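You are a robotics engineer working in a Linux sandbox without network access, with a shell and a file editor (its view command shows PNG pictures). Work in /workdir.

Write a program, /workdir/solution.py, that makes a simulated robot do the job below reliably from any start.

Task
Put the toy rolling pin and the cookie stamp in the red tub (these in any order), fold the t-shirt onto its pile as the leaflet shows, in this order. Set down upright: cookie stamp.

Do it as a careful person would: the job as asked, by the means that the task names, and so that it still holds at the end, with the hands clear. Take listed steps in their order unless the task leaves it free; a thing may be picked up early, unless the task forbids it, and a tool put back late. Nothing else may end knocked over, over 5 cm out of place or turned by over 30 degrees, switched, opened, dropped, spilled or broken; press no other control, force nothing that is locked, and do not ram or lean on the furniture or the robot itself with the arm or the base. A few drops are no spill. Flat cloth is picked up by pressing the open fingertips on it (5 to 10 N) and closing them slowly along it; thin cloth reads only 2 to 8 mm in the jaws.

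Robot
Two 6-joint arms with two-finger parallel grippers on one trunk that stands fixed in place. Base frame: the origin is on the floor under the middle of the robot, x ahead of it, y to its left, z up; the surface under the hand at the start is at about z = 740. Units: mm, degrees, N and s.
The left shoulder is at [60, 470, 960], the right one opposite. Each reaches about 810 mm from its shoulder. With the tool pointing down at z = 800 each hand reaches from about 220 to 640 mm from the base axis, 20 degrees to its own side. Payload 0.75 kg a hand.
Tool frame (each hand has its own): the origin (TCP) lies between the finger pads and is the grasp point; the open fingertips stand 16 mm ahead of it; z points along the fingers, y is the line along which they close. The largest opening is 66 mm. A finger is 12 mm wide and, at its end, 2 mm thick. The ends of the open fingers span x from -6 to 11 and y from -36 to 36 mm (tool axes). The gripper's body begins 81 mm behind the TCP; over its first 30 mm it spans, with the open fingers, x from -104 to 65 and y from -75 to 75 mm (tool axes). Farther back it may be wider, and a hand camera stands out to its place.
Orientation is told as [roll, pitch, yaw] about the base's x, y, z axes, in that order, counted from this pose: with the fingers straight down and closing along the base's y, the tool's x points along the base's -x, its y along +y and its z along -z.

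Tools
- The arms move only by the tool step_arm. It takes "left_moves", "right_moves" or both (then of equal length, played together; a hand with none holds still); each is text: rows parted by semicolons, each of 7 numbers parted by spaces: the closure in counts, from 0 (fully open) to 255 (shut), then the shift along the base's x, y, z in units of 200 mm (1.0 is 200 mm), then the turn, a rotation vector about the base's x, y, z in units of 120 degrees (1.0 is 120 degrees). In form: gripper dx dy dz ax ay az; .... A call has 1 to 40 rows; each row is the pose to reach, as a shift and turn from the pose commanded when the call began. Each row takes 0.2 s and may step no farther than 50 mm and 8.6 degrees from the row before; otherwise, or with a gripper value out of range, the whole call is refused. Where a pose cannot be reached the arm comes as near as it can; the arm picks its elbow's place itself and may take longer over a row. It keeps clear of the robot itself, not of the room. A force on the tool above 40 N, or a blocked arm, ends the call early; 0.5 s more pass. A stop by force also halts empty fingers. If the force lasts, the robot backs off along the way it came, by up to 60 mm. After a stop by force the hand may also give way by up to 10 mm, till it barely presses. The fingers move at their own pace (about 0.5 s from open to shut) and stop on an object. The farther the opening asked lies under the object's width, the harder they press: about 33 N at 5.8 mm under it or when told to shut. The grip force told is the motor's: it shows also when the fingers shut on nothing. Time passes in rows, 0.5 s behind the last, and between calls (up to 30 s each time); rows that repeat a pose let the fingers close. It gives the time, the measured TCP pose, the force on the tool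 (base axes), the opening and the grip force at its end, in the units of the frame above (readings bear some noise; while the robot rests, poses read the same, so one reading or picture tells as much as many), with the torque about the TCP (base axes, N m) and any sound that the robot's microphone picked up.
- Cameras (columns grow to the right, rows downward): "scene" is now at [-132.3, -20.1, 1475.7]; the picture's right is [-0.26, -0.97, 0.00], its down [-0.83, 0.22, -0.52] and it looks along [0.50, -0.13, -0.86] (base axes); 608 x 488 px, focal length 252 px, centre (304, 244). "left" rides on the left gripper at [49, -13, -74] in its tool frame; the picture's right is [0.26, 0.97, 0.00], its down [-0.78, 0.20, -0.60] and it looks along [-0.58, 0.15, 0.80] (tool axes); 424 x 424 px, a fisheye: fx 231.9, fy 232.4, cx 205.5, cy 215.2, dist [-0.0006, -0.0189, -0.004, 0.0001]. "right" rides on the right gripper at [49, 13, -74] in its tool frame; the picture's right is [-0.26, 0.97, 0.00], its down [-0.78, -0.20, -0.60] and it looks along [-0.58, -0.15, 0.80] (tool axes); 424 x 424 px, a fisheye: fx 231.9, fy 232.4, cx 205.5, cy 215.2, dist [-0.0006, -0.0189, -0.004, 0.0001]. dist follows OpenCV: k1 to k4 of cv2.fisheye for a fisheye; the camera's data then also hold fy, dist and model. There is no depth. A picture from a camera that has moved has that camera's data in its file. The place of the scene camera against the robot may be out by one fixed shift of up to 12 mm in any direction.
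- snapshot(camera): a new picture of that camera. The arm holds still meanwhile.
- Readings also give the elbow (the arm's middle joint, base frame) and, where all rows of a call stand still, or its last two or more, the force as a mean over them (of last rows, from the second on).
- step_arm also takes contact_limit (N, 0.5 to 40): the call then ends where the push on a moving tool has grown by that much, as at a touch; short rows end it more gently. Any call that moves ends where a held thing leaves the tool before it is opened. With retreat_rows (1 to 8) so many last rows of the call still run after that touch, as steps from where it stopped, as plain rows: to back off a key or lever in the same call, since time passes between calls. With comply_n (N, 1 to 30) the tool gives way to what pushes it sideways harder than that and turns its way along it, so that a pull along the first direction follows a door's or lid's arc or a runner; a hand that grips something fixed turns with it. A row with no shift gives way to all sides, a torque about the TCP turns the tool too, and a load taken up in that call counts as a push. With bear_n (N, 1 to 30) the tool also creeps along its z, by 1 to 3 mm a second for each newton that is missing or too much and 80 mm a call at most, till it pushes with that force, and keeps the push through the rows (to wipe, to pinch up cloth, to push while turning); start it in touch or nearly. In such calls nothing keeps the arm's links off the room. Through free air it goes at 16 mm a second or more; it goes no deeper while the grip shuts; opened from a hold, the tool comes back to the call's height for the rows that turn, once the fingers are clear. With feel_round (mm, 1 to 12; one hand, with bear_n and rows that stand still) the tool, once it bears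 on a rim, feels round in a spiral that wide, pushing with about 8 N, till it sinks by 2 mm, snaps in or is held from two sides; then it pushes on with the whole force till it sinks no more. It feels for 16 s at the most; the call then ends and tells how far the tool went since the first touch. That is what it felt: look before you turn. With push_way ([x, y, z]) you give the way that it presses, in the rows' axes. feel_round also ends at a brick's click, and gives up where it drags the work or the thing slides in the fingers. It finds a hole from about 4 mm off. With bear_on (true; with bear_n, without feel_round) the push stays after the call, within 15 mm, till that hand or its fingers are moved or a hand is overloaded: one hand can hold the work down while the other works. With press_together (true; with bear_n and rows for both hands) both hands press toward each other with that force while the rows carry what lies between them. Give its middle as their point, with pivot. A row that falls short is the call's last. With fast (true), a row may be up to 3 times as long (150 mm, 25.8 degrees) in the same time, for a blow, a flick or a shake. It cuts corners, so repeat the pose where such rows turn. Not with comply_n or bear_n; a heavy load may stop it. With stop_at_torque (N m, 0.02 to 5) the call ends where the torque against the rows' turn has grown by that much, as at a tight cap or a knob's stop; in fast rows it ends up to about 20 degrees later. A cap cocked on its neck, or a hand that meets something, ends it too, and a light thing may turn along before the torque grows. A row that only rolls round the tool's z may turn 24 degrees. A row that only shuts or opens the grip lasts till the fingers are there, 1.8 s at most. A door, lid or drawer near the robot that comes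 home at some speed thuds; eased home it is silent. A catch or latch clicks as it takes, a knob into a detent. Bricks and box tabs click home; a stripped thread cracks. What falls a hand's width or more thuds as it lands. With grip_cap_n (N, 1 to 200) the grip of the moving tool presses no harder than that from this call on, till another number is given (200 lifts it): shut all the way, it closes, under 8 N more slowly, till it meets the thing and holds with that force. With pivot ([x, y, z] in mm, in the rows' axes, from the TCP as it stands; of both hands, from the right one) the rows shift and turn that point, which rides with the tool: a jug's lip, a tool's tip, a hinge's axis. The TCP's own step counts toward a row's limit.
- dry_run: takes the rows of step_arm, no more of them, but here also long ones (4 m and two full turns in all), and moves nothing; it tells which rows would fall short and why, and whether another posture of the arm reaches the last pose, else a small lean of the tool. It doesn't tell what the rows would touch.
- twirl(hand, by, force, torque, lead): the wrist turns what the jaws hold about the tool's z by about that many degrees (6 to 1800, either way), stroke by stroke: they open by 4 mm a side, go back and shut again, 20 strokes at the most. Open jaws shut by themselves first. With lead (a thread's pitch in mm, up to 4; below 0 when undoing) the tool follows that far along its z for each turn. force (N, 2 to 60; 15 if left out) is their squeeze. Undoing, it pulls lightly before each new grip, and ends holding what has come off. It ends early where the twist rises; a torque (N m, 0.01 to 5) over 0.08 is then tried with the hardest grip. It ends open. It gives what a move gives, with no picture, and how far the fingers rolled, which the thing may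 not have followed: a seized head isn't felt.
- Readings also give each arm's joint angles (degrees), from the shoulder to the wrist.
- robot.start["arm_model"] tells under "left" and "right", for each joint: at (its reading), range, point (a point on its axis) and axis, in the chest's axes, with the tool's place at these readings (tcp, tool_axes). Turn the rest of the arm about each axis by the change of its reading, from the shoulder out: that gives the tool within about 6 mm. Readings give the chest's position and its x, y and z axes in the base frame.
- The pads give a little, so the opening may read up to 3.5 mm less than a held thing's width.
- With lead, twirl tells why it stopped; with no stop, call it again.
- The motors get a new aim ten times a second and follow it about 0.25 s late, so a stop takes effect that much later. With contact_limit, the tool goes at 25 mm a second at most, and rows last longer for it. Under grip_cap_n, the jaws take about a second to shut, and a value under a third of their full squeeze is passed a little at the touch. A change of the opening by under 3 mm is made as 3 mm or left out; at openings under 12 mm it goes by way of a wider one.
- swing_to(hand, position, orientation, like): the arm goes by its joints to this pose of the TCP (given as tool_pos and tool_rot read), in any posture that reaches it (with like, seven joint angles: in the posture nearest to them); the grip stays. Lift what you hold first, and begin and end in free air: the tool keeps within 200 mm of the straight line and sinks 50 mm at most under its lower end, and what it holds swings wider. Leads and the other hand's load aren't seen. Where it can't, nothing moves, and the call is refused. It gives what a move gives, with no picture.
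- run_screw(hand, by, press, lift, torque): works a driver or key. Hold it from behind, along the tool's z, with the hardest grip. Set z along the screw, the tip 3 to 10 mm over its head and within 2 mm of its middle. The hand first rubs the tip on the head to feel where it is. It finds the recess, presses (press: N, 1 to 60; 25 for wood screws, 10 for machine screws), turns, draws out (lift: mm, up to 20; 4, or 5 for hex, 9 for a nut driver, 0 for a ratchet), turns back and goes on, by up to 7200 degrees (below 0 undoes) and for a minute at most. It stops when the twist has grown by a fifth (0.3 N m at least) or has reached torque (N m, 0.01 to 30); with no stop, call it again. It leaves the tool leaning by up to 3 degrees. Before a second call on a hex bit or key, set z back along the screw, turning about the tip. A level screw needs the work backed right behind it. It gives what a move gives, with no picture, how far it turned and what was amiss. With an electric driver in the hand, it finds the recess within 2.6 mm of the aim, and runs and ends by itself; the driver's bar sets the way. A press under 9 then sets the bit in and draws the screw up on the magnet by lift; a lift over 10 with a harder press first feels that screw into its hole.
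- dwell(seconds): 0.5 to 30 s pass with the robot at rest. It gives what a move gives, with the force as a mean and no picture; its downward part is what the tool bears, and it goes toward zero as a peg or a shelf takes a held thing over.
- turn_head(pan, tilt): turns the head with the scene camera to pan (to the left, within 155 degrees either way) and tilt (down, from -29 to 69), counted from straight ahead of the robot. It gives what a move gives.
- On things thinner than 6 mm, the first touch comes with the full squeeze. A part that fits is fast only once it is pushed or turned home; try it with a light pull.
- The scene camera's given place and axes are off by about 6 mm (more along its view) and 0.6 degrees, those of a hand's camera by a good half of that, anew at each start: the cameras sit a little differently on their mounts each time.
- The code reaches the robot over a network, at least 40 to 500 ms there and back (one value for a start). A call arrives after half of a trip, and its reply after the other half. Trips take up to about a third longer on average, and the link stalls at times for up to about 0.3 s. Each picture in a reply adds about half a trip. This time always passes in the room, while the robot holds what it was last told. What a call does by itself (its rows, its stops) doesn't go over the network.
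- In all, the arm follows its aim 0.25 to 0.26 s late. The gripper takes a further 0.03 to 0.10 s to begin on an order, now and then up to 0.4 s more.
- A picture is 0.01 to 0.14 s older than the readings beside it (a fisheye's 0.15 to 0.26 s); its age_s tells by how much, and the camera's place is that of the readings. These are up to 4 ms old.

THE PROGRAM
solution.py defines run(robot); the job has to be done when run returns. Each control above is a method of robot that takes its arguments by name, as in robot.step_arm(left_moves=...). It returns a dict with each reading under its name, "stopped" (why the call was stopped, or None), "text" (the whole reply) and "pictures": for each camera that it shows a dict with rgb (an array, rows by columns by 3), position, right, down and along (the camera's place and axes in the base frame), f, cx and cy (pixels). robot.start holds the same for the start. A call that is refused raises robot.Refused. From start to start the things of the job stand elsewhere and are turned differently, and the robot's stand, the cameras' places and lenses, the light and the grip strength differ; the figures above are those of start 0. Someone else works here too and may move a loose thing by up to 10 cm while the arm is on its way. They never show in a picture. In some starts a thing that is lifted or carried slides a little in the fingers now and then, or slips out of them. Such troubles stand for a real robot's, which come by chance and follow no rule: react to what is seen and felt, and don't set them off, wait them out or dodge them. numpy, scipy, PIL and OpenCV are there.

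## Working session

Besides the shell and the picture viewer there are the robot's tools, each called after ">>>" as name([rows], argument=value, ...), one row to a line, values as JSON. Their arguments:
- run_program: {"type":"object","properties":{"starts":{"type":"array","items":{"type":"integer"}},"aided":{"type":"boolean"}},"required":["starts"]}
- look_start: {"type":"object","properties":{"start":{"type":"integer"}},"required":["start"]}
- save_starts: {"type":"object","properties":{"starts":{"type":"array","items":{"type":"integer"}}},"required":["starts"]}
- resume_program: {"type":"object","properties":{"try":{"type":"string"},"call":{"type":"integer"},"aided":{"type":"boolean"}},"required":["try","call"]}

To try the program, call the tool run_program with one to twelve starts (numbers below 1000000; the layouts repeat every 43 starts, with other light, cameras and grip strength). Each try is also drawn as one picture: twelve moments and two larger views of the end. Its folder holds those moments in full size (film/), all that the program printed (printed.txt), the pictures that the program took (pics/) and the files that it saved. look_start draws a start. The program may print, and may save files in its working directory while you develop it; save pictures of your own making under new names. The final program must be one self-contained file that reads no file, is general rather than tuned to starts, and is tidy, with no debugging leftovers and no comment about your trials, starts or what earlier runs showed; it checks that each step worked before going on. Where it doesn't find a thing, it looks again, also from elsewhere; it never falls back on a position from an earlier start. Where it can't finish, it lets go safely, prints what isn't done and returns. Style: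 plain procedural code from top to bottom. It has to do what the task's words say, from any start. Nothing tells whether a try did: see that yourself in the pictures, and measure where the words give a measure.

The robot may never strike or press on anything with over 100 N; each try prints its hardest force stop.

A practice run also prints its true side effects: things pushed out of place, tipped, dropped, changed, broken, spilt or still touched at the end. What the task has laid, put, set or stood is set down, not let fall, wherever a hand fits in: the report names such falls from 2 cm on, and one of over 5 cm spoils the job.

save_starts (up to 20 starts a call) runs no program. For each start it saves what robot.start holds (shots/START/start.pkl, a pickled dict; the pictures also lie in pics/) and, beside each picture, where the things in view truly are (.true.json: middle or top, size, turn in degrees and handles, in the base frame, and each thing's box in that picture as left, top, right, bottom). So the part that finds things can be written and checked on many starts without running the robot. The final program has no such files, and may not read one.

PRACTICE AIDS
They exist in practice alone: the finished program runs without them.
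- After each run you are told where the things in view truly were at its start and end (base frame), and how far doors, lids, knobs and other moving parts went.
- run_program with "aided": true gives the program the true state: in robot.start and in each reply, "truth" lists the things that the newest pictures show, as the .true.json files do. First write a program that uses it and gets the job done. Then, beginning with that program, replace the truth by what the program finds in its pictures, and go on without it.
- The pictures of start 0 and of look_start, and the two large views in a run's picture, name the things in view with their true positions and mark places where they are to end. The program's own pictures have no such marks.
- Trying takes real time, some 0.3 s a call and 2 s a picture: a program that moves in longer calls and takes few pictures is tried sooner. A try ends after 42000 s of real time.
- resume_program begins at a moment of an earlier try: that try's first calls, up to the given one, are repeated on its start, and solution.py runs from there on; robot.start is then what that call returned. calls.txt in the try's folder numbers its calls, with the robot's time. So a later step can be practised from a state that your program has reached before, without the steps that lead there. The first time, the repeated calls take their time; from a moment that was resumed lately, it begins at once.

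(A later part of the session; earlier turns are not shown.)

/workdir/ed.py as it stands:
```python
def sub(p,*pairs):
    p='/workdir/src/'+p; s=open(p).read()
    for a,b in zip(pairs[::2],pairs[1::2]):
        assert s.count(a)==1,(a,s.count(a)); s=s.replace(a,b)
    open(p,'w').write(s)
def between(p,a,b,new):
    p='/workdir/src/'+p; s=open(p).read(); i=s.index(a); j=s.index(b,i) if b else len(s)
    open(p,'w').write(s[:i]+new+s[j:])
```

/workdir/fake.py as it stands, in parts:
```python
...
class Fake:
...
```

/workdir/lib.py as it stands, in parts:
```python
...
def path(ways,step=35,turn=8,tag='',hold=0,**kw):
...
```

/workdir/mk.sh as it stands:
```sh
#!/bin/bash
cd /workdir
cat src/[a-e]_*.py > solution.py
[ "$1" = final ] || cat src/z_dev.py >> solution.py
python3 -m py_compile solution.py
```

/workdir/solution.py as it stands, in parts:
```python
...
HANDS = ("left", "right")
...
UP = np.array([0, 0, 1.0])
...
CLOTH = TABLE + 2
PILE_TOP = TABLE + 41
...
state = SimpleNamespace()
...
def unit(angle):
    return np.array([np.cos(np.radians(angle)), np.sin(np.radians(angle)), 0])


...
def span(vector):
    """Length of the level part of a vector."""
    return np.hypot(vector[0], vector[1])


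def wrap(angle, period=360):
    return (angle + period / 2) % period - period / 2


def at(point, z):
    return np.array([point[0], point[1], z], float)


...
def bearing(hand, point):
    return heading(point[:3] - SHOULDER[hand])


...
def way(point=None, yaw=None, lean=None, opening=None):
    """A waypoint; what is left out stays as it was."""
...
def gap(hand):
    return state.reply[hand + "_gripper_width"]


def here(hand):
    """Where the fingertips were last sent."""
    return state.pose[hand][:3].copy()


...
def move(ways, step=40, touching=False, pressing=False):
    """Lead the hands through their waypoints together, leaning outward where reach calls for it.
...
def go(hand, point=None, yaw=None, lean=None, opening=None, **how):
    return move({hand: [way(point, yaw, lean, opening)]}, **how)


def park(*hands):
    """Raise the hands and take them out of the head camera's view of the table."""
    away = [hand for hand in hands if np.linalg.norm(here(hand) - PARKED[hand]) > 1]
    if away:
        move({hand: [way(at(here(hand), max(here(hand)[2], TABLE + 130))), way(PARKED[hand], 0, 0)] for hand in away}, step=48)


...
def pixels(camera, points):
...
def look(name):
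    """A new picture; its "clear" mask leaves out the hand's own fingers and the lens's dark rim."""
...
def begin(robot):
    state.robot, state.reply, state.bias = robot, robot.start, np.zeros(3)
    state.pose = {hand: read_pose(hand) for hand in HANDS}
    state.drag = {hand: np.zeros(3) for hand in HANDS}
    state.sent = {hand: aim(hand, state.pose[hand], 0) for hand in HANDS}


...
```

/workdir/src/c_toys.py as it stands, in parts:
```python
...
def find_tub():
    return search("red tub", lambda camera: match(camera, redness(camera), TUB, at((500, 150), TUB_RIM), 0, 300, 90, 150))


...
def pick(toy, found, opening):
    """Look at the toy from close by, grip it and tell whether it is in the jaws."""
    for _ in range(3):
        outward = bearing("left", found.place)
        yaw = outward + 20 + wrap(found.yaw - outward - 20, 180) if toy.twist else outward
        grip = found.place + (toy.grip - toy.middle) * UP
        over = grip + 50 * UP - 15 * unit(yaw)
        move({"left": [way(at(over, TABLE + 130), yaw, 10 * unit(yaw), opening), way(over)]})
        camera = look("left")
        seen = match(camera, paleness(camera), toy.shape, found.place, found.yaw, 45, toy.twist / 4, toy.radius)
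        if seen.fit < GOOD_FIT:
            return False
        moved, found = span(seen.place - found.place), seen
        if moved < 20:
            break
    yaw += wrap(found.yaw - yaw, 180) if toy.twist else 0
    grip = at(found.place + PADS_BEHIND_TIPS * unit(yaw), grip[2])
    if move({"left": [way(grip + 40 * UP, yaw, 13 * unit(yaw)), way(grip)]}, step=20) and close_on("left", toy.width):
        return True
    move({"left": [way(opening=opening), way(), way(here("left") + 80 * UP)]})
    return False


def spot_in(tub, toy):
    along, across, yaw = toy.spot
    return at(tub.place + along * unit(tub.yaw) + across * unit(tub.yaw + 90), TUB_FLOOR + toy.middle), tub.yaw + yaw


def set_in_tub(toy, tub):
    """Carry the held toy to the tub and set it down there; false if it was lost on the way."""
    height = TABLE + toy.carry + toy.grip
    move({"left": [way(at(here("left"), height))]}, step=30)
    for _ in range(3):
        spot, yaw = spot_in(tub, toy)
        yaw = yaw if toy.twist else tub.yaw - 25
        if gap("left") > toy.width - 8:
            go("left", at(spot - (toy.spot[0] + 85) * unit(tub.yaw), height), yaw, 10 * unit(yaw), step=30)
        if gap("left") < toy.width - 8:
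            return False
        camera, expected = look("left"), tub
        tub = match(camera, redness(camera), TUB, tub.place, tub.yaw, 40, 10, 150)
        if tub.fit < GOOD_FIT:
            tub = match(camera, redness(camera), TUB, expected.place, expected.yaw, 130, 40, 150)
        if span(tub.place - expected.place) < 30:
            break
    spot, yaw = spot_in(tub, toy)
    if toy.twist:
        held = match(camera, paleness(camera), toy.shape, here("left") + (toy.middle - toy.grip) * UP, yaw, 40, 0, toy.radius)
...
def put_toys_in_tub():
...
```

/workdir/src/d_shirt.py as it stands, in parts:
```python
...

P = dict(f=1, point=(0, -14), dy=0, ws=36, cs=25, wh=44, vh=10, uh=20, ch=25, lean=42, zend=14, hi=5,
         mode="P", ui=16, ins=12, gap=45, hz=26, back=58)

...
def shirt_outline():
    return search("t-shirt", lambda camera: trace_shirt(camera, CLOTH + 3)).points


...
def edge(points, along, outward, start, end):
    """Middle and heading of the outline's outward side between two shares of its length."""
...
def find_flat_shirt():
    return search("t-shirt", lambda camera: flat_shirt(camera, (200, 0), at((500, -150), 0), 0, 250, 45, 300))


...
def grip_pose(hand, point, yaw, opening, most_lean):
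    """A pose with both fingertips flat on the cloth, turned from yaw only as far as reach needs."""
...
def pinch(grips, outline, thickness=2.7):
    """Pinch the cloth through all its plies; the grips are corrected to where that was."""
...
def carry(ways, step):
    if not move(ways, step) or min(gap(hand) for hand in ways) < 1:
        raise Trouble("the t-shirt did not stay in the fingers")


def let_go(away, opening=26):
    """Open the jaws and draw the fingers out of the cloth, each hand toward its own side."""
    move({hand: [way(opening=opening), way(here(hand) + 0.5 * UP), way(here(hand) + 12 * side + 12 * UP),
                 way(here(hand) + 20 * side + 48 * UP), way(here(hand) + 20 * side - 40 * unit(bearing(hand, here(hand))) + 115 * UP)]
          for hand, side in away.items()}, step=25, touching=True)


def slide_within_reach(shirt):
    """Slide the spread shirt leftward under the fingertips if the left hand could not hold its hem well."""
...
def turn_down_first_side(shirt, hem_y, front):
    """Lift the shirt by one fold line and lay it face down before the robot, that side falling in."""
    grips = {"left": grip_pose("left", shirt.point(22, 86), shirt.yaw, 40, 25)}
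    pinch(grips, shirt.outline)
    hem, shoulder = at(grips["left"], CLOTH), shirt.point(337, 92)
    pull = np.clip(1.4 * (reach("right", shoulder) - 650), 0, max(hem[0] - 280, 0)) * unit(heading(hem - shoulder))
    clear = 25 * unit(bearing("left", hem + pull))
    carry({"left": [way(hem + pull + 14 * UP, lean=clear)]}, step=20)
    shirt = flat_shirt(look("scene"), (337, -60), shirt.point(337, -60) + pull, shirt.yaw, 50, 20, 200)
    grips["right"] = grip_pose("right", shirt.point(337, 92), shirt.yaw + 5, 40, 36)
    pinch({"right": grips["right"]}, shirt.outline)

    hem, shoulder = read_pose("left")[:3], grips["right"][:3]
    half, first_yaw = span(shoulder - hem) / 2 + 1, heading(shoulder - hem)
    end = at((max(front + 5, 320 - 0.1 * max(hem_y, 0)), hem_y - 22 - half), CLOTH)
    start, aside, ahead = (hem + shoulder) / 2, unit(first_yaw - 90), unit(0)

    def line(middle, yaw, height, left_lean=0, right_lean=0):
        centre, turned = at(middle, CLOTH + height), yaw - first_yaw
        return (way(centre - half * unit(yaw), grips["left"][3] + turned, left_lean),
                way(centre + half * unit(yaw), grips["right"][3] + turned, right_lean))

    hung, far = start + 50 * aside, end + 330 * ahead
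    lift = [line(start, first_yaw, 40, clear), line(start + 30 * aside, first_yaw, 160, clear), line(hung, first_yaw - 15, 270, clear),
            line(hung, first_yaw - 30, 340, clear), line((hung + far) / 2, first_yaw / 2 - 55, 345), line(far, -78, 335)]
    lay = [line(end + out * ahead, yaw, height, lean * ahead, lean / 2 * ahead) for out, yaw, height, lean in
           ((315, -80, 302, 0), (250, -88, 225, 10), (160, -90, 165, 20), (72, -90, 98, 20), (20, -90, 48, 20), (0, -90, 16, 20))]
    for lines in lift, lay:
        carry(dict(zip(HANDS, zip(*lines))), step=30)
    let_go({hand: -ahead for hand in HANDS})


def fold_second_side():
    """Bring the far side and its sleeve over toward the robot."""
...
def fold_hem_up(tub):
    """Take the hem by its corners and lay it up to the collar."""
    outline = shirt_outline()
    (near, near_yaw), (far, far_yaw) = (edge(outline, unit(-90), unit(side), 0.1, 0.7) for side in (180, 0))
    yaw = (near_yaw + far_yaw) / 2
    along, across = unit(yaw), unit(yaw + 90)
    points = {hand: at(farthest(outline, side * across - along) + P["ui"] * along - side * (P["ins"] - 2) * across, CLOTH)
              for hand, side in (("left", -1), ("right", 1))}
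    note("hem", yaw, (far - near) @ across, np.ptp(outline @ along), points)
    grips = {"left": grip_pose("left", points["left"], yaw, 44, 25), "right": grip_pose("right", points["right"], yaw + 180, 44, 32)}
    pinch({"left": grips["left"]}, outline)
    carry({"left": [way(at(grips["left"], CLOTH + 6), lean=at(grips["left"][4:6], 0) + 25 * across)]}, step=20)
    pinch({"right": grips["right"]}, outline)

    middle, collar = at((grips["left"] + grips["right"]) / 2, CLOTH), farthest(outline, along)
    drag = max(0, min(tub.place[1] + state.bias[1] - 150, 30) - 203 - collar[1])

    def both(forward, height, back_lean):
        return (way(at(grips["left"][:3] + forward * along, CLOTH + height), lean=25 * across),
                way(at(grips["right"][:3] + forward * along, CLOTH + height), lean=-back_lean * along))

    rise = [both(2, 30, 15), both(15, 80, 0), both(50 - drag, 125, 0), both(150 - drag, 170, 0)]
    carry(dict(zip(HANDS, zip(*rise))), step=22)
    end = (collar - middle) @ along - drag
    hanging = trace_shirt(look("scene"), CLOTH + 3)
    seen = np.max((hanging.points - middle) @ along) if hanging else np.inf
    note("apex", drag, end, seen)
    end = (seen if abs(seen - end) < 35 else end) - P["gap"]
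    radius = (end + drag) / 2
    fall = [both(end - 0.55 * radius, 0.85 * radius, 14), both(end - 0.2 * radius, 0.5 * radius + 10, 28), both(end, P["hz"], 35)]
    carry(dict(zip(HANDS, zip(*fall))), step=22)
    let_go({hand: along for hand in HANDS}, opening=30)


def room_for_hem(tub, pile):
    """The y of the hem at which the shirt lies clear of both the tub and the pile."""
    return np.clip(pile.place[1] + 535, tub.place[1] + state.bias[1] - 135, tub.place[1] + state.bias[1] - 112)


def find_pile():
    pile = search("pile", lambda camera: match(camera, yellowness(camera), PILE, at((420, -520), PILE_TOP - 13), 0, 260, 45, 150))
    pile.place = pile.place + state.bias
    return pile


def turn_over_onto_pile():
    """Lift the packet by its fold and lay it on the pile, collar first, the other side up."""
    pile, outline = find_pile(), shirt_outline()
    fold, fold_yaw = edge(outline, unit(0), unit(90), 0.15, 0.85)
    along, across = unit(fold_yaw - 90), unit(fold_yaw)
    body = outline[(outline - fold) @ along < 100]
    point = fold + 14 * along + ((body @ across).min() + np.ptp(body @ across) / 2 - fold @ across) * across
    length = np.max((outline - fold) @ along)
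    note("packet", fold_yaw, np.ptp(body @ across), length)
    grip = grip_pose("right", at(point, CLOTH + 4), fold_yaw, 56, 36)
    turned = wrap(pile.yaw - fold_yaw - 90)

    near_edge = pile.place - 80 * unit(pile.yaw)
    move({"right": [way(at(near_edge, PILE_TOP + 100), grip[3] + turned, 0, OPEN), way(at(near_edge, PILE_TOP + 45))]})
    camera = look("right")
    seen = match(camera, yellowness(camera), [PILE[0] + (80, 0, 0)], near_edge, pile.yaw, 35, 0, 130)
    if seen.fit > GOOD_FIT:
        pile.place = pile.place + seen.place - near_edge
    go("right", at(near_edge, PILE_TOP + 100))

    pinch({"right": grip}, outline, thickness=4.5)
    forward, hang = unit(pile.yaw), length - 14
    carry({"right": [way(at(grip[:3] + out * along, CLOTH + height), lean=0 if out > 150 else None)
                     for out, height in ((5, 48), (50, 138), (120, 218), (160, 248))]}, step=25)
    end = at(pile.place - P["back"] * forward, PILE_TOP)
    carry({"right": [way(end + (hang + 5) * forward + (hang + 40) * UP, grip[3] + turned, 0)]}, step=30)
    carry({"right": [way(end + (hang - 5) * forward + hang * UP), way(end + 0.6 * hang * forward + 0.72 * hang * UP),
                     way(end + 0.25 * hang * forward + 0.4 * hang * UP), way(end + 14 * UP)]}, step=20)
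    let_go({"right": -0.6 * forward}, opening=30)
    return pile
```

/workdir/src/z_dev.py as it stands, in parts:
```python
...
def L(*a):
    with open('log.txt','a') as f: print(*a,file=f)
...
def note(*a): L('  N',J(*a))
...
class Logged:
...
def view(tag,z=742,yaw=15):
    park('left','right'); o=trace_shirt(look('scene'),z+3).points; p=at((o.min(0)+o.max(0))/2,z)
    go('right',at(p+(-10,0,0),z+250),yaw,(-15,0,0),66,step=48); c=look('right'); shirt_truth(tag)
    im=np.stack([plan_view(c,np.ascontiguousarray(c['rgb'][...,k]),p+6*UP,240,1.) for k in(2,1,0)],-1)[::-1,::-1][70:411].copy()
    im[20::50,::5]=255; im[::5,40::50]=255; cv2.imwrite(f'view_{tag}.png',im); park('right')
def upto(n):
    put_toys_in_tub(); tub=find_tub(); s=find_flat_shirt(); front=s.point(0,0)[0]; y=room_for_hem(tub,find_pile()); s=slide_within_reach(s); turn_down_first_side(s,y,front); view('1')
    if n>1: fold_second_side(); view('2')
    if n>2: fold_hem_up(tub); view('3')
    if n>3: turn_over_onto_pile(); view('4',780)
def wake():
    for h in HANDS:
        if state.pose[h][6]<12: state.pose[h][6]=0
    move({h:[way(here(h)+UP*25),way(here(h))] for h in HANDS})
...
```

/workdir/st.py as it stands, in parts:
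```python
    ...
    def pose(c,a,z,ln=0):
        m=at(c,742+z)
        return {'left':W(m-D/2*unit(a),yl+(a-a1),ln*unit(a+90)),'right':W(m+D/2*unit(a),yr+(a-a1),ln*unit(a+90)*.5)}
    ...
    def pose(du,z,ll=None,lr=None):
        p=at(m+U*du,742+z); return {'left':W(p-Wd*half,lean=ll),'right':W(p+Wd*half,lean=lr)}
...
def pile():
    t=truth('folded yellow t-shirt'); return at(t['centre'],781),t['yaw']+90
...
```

View /workdir/v/b.png

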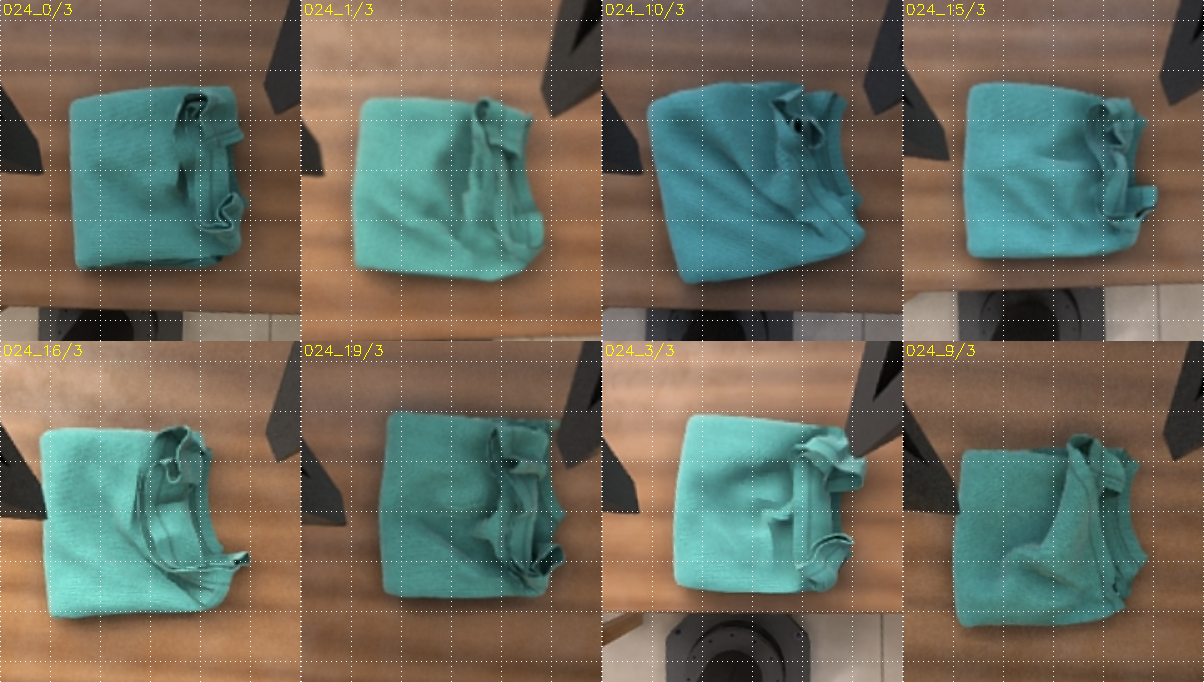

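View /workdir/v/a.png

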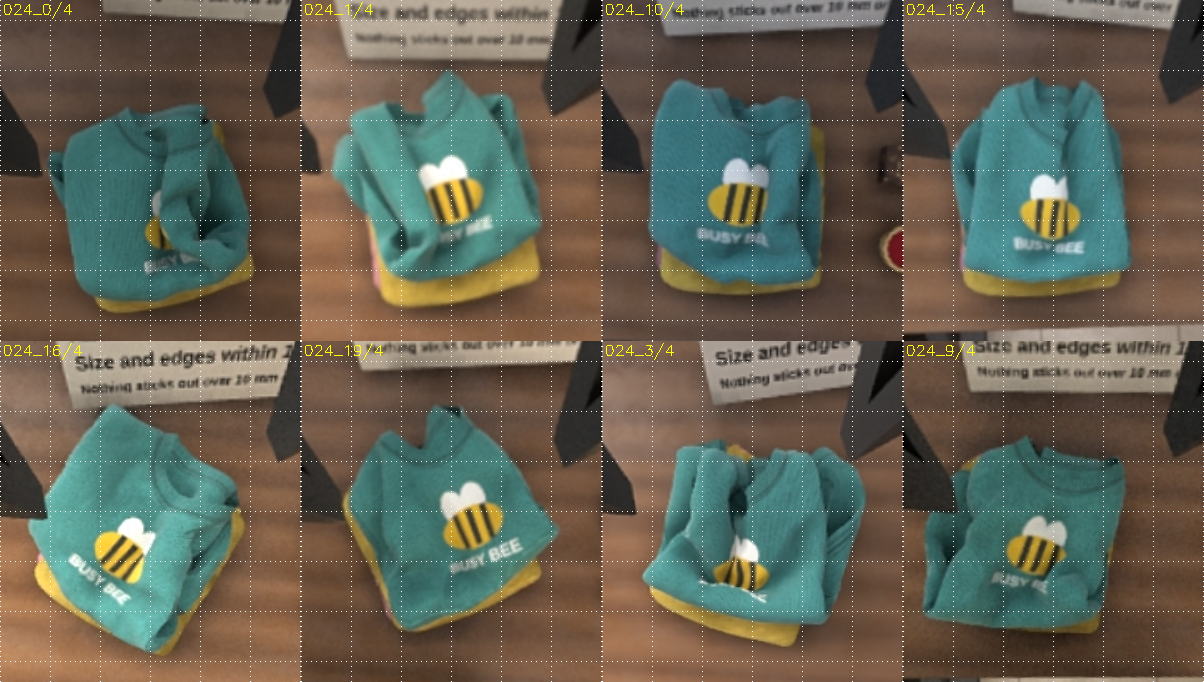

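```bash
cd /workdir; python3 - <<'E'
from ed import *
between('c_toys.py','    move({"left": [way(at(here("left"), height))]}, step=30)','        camera, expected = look','''    for _ in range(3):
        spot, yaw = spot_in(tub, toy)
        yaw = yaw if toy.twist else bearing("left", spot)
        lifted = way(at(here("left"), height), 0.75 * state.pose["left"][3] + 0.25 * yaw)
        move({"left": [lifted, way(at(spot, height), yaw, 0)]}, step=30)
        if gap("left") < toy.width - 8:
            return False
''')
sub('d_shirt.py','''    if not move(ways, step) or min(gap(hand) for hand in ways) < 1:
''','''    move(ways, step)
    if state.reply["stopped"] or min(gap(hand) for hand in ways) < 1:
''',
'''    grips = {"left": grip_pose("left", shirt.point(22, 86), shirt.yaw, 40, 25)}
''','''    grips = {"left": grip_pose("left", shirt.point(20, 86), shirt.yaw, 40, 25)}
''','shoulder = at(grips["left"], CLOTH), shirt.point(337, 92)','shoulder = at(grips["left"], CLOTH), shirt.point(*P["sh"])',
'grip_pose("right", shirt.point(337, 92), shirt.yaw + 5, 40, 36)','grip_pose("right", shirt.point(*P["sh"]), shirt.yaw + P["sy"], 40, 36)',
'''    hung, far = start + 50 * aside, end + 330 * ahead
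''','''    if P["H"]:
        end, left = at((max(front - 20, 290) + half, -40), CLOTH), unit(90)
        lift = [line(start, first_yaw, 40, clear), line(start + 30 * aside, first_yaw, 160, clear), line(start + 40 * aside, first_yaw, 270, clear),
                line(end - 25 * left, 0, 335, clear)]
        lay = [line(end - out * left, 0, height, 25 * unit(-70)) for out, height in
               ((40, 300), (P["rev"], 140), (P["rev"] - 50, 115), (105, 75), (50, 40), (0, 18))]
        for lines in lift, lay:
            carry(dict(zip(HANDS, zip(*lines))), step=26)
        let_go({hand: left for hand in HANDS})
        return
    hung, far = start + 50 * aside, end + 330 * ahead
''','line(far, -78, 335)','line(far, -76, 330)',
'P = dict(f=1, point=(0, -14), dy=0, ws=36, cs=25, wh=44, vh=10,','P = dict(H=0, rev=215, sh=(355, 90), sy=22, w3=30, w4=56, in4=14, f=1, point=(0, -13), dy=0, ws=34, cs=32, wh=34, vh=11,',
'mode="P", ui=16, ins=12, gap=45, hz=26, back=58','mode="R", ui=11, ins=24, gap=25, hz=28, back=68',
'''    grips = {"left": grip_pose("left", points["left"], yaw, 44, 25), "right": grip_pose("right", points["right"], yaw + 180, 44, 32)}
    pinch({"left": grips["left"]}, outline)
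    carry({"left": [way(at(grips["left"], CLOTH + 6), lean=at(grips["left"][4:6], 0) + 25 * across)]}, step=20)
''','''    grips = {"left": grip_pose("left", points["left"], yaw + 90, P["w3"], 25), "right": grip_pose("right", points["right"], yaw + 90, P["w3"], 36)}
    pinch({"left": grips["left"]}, outline)
    clear = 38 * unit(-65)
    carry({"left": [way(at(grips["left"], CLOTH + 14), grips["left"][3] - P.get("ly", 30), clear)]}, step=20)
''','CLOTH + height), lean=25 * across),','CLOTH + height), lean=clear * (1 if height < 100 else 0.8)),',
'lean=-back_lean * along))','lean=-(20 + back_lean / 2) * along))',
'min(tub.place[1] + state.bias[1] - 150, 30) - 203','min(tub.place[1] + state.bias[1] - 125, 40) - 203',
'''    fold, fold_yaw = edge(outline, unit(0), unit(90), 0.15, 0.85)
''','''    fold, fold_yaw = edge(outline, unit(0), unit(90), 0.15, 0.85) if not P["H"] else edge(outline, unit(-90), unit(0), 0.15, 0.85)
''','point = fold + 14 * along','point = fold + P["in4"] * along','fold_yaw, 56, 36)','fold_yaw + 180 * P["H"], P["w4"], 36)',
'''    turned = wrap(pile.yaw - fold_yaw - 90)
''','''    turned = wrap(pile.yaw - fold_yaw - 90)
    if P["H"]:
        grip[3] = 90 + wrap(grip[3] - 90, 180)
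''','''    carry({"right": [way(end + (hang - 5)''','''    side_view("hang")
    carry({"right": [way(end + (hang - 5)''',
'def room_for_hem','''def fold_in_half(front):
    """Lift the strip by its middle and lay it down chest first, the hem on the collar."""
    outline = shirt_outline()
    (left, left_yaw), (right, right_yaw) = (edge(outline, unit(0), unit(side), 0.1, 0.8) for side in (90, -90))
    yaw = (left_yaw + right_yaw) / 2
    along, across = unit(yaw), unit(yaw + 90)
    level = (outline @ along).min() + np.ptp(outline @ along) / 2 - 8
    note("half", yaw, (left - right) @ across, np.ptp(outline @ along), left, right)
    grips = {}
    for hand, side, sign in ("left", left, 1), ("right", right, -1):
        point = at(side + (level - side @ along) * along - 22 * sign * across, CLOTH + 2)
        grips[hand] = grip_pose(hand, point, yaw - 90 * sign, 44, 38)
        if span(grips[hand][4:6]) < 28:
            grips[hand][4:6], grips[hand][2] = 28 * unit(grips[hand][3])[:2], CLOTH + 6
    pinch(grips, outline)
    middle = at((grips["left"] + grips["right"]) / 2, CLOTH)
    end = at((max(front + 175, 470), -95), CLOTH)

    def both(centre, height):
        return [way(grips[hand][:3] + at(centre - middle, height)) for hand in HANDS]

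    for lines in ([both(middle, 40), both(middle + 20 * along, 140), both(middle, 205), both(end - 190 * along, 205)],
                  [both(end - out * along, height) for out, height in ((180, 180), (110, 125), (45, 65), (0, 16))]):
        carry(dict(zip(HANDS, zip(*lines))), step=22)
    let_go({hand: along for hand in HANDS}, opening=30)


def pat(pile, z):
    ways = []
    for x, y, yaw in (-78, 50, 0), (-78, -50, 0), (-35, -45, 0), (-35, 45, 0), (10, 45, 0), (10, -45, 0), (55, -45, 0), (55, 45, 0):
        point = pile.place + x * unit(pile.yaw) + y * unit(pile.yaw + 90)
        ways += [way(at(point, PILE_TOP + 70), pile.yaw + yaw, 0, 44), way(at(point, PILE_TOP + z)), way(), way(at(point, PILE_TOP + 70))]
    move({"right": ways}, step=25, touching=True)


def room_for_hem''')
between('z_dev.py','def upto(n)','def wake','''def side_view(tag):
    c=look('scene'); u,v=[int(x) for x in pixels(c,here('right')-90*UP)]; im=np.pad(c['rgb'][...,::-1],((60,60),(60,60),(0,0)))[v:v+120,u:u+120]
    cv2.imwrite(f'view_{tag}.png',cv2.resize(im,None,fx=2.5,fy=2.5,interpolation=cv2.INTER_CUBIC))
def upto(n):
    put_toys_in_tub(); tub=find_tub(); s=find_flat_shirt(); front=s.point(0,0)[0]; y=room_for_hem(tub,find_pile()); s=slide_within_reach(s); turn_down_first_side(s,y,front); view('1',yaw=(15,0)[P['H']])
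    if P['H']: fold_in_half(front); view('3')
    else:
        if n>1: fold_second_side(); view('2')
        if n>2: fold_hem_up(tub); view('3')
    if n>3: pile=turn_over_onto_pile(); view('4',780); pat(pile,P.get('pz',4)); view('5',780)
''')
sub('z_dev.py',"go('right',at(p+(-10,0,0),z+250),yaw,(-15,0,0),66,step=48)","go('right',at(p+(25,0,0),z+270),yaw,(-6,0,0),66,step=48)")
E
./mk.sh; cat > fk.py <<'E'
"kinematic check of cloth moves on synthetic outlines"
import sys,os; sys.path.insert(0,'/workdir'); from fake import Fake
import solution as m; from solution import *
os.makedirs('/tmp/fk',exist_ok=True); os.chdir('/tmp/fk')
def rect(x0,x1,y0,y1):
    c=np.array([(x0,y0),(x1,y0),(x1,y1),(x0,y1),(x0,y0)],float); p=np.vstack([np.linspace(a,b,int(np.linalg.norm(b-a)/1.5)) for a,b in zip(c,c[1:])]); return np.c_[p,np.full(len(p),745)]
m.hover=lambda g,o: move({h:[p+np.r_[z*UP,0,0,0,0] for z in(80,40)] for h,p in g.items()})
m.side_view=lambda t:0
for n in sys.argv[2:]:
    open('log.txt','w').close(); begin(Logged(Fake(int(n)))); T={t['name']:t for t in state.reply['truth']}
    exec(open('/workdir/'+sys.argv[1]).read()); print('==',n); os.system("grep -E '%s' log.txt | cut -c1-150"%os.environ.get('G','!'))
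E
cat > k1.txt <<'E'
P['H']=1; tub=find_tub(); s=find_flat_shirt(); front=s.point(0,0)[0]; s0=s
def fs(*a):
    r=SimpleNamespace(place=at(a[2],CLOTH),yaw=a[3],outline=s0.outline); r.point=lambda u,v:r.place+(u-a[1][0])*unit(r.yaw)+(v-a[1][1])*unit(r.yaw+90); return r
keep=m.flat_shirt; m.flat_shirt=fs
fold=s.point(22,86); sh=np.array([-np.clip(fold[0]-292,0,31),-62-fold[1],0])
if sh[1]>15: s=fs(0,(200,0),s.point(200,0)+sh,s.yaw-0.1*sh[1])
turn_down_first_side(s,0,front); park(*HANDS); x=max(front-20,290)-20
m.shirt_outline=lambda:rect(x,x+400,-210,-35); fold_in_half(front); park(*HANDS)
P['H']=0; y=tub.place[1]-125; m.shirt_outline=lambda:rect(315,490,y-395,y); L('! L'); ts=m.trace_shirt; m.trace_shirt=lambda *a:None; fold_hem_up(tub); m.flat_shirt=keep; m.trace_shirt=ts
E
python3 fk.py k1.txt 21 1 16 0
```

```text
  ! short carry<turn_down_first_side right -5 [676,-40,760,20,45,31,0]
  ! wrist let_go<turn_down_first_side right [35,69,0,10,15,574] [676,-40,760,20,45,32,26]
  ! short let_go<turn_down_first_side right -5 [676,-40,760,20,45,31,26]
! L
  ! wrist carry<fold_hem_up left [-60,41,-34,5,3,444] [337,-35,756,-30,16,-34,0]
  ! wrist carry<fold_hem_up left [-60,40,-31,6,0,444] [337,-36,760,-30,16,-34,0]
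! L
  ! wrist carry<fold_hem_up left [-48,28,-56,9,28,350] [337,122,748,-21,11,-25,0]
  ! wrist carry<fold_hem_up left [-46,27,-132,16,113,318] [337,121,762,-30,16,-34,0]
! L
  ! wrist carry<fold_hem_up left [-56,35,-42,7,11,405] [337,30,752,-26,14,-30,0]
  ! near pinch<fold_hem_up 18 19 121 [2,2]
  ! near press<pinch 4 5 101 [2,2]
  ! near pinch<fold_hem_up 1 8 96 [2,2]
  ! wrist carry<fold_hem_up left [-55,34,-115,7,88,389] [337,30,759,-30,16,-34,0]
  ! near carry<fold_hem_up 0 22 119 [2,2]
! L
  ! wrist carry<fold_hem_up left [-58,38,-70,4,40,423] [337,-11,756,-30,16,-34,0]
  ! near pinch<fold_hem_up 18 19 159 [2,2]
  ! near press<pinch 4 5 150 [2,2]
  ! near pinch<fold_hem_up 1 8 147 [2,2]
  ! wrist carry<fold_hem_up left [-59,38,-63,4,33,423] [337,-12,760,-30,16,-34,0]
== 21
== 1
== 16
== 0/workdir/solution.py:861: RuntimeWarning: invalid value encountered in cast
  return np.round(np.asarray(x,float)).astype(int).tolist()
```

```bash
cd /workdir; python3 - <<'E'
from ed import *
sub('d_shirt.py','''grip_pose("left", points["left"], yaw + 90, P["w3"], 25), "right": grip_pose("right", points["right"], yaw + 90, P["w3"], 36)}''','''grip_pose("left", points["left"], yaw, P["w3"], 25), "right": grip_pose("right", points["right"], yaw + 180, P["w3"], 32)}''',
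'''    clear = 38 * unit(-65)
    carry({"left": [way(at(grips["left"], CLOTH + 14), grips["left"][3] - P.get("ly", 30), clear)]}, step=20)
''','''    clear = 25 * across
    carry({"left": [way(at(grips["left"], CLOTH + 6), lean=at(grips["left"][4:6], 0) + clear)]}, step=20)
''','lean=clear * (1 if height < 100 else 0.8))','lean=clear * (1 if forward < 100 else 0.7))',
'lean=-(20 + back_lean / 2) * along))','lean=-back_lean * along))',
'mode="R", ui=11, ins=24, gap=25, hz=28','ui=14, ins=12, gap=50, hz=75','w3=30','w3=40',
'''    fall = [both(end - 0.55 * radius, 0.85 * radius, 14), both(end - 0.2 * radius, 0.5 * radius + 10, 28), both(end, P["hz"], 35)]
''','''    fall = [both(end - 0.5 * radius, 0.88 * radius, 20), both(end - 0.17 * radius, 0.3 * radius + 0.7 * P["hz"], 35), both(end, P["hz"], 40)]
''','end, left = at((max(front - 20, 290) + half, -40), CLOTH), unit(90)','''end, left = at((max(front - 20, 290) + half, -40), CLOTH), unit(90)
        end[1] -= 0.6 * max(end[0] + half - 640, 0)''')
E
./mk.sh; python3 fk.py k1.txt 21 1 0 2>&1 | tail -30; grep -n -i -m3 "nan\|92233" /tmp/fk/log.txt; grep -E "half|first" /tmp/fk/log.txt | cut -c1-90
```

```text
/workdir/solution.py:862: RuntimeWarning: invalid value encountered in cast
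  return np.round(np.asarray(x,float)).astype(int).tolist()
  ! wrist carry<turn_down_first_side left [-69,61,-4,8,-63,582] [343,-260,898,-2,24,-64,0]
! L
! L
! L
== 21
== 1
== 0
46:  N apex 192 189 -9223372036854775808
#70 6 [4] pinch<turn_down_first_side l [303,-33,782,-3,0,0] e [0,-2,-3] F [0,0,0] w 40.117
#72 10 [4] pinch<turn_down_first_side l [303,-33,729,-3,0,0] e [0,0,0] F [0,0,0] w 3 q [52
#73 12 [4] carry<turn_down_first_side l [280,-32,756,-3,10,-23] e [3,-6,20] F [0,0,0] w 3 
#75 16 [4] pinch<turn_down_first_side r [615,-47,787,20,34,12] e [-3,5,1] F [1,0,0] w 40.1
#77 20 [4] pinch<turn_down_first_side r [615,-47,733,20,34,12] e [4,3,6] F [1,0,0] w 3 q [
#78 23 [4] carry<turn_down_first_side l [290,-65,1077,-2,10,-23] e [0,7,-15] F [0,0,0] w 3
#78 23 [4] carry<turn_down_first_side r [624,-65,1077,21,40,29] e [-5,-4,36] F [1,0,0] w 3
#79 29 [4] carry<turn_down_first_side l [290,-40,760,-2,9,-23] e [3,-6,16] F [0,0,0] w 3 q
#79 29 [4] carry<turn_down_first_side r [624,-40,760,21,27,21] e [6,4,-36] F [1,0,0] w 3 q
#80 31 [4] let_go<turn_down_first_side l [274,16,875,-2,9,-23] e [-2,5,-5] F [0,0,0] w 25.
#80 31 [4] let_go<turn_down_first_side r [592,-44,875,21,27,21] e [2,1,30] F [1,0,0] w 25.
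  N half 0 175 400 [450,-35,745] [450,-210,745]
#82 39 [4] pinch<fold_in_half l [462,-57,788,-90,0,-30] e [-3,-2,-7] F [0,0,0] w 44.000000
#82 39 [4] pinch<fold_in_half r [462,-188,788,90,0,28] e [-3,4,-4] F [1,0,0] w 44.00000000
#84 42 [4] pinch<fold_in_half l [462,-57,735,-90,0,-30] e [3,-3,5] F [0,0,0] w 3 q [52,18,
#84 42 [4] pinch<fold_in_half r [462,-188,735,90,0,28] e [2,1,1] F [1,0,0] w 3 q [41,10,0,
#85 47 [4] carry<fold_in_half l [286,-30,953,-90,0,-30] e [-1,2,19] F [0,0,0] w 3 q [52,18
#85 47 [4] carry<fold_in_half r [286,-161,953,90,0,28] e [0,-1,10] F [1,0,0] w 3 q [41,10,
#86 51 [4] carry<fold_in_half l [476,-30,764,-90,0,-30] e [7,-3,-13] F [0,0,0] w 3 q [52,1
#86 51 [4] carry<fold_in_half r [476,-160,764,90,0,28] e [8,1,-6] F [1,0,0] w 3 q [41,10,0
#87 54 [4] let_go<fold_in_half l [470,1,879,-90,0,-30] e [-2,2,21] F [0,0,0] w 30.02352941
#87 54 [4] let_go<fold_in_half r [464,-184,879,90,0,28] e [-3,-2,14] F [1,0,0] w 30.023529
```

```bash
cd /workdir; rm -f q/*; i=0; while read l; do i=$((i+1)); echo "P.update($l); upto(4)" > q/$(printf %02d $i); done <<'E'
H=1
hz=75,gap=50
H=1,rev=195,w4=66,in4=24
hz=55,gap=38,w4=40,in4=10
H=1,rev=235,w4=40,in4=12
hz=100,gap=65,w4=66,in4=24
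H=1,w4=66,in4=30
hz=75,gap=30,zend=40,cs=45,ch=35
H=1,sh=(345,90),sy=5
hz=75,gap=45,ui=24,zend=30,cs=40,ch=30
H=1,w4=30,in4=10
hz=90,gap=45,w3=32,ins=10,zend=55,cs=55,ch=40
E
```

```text
(no output)
```

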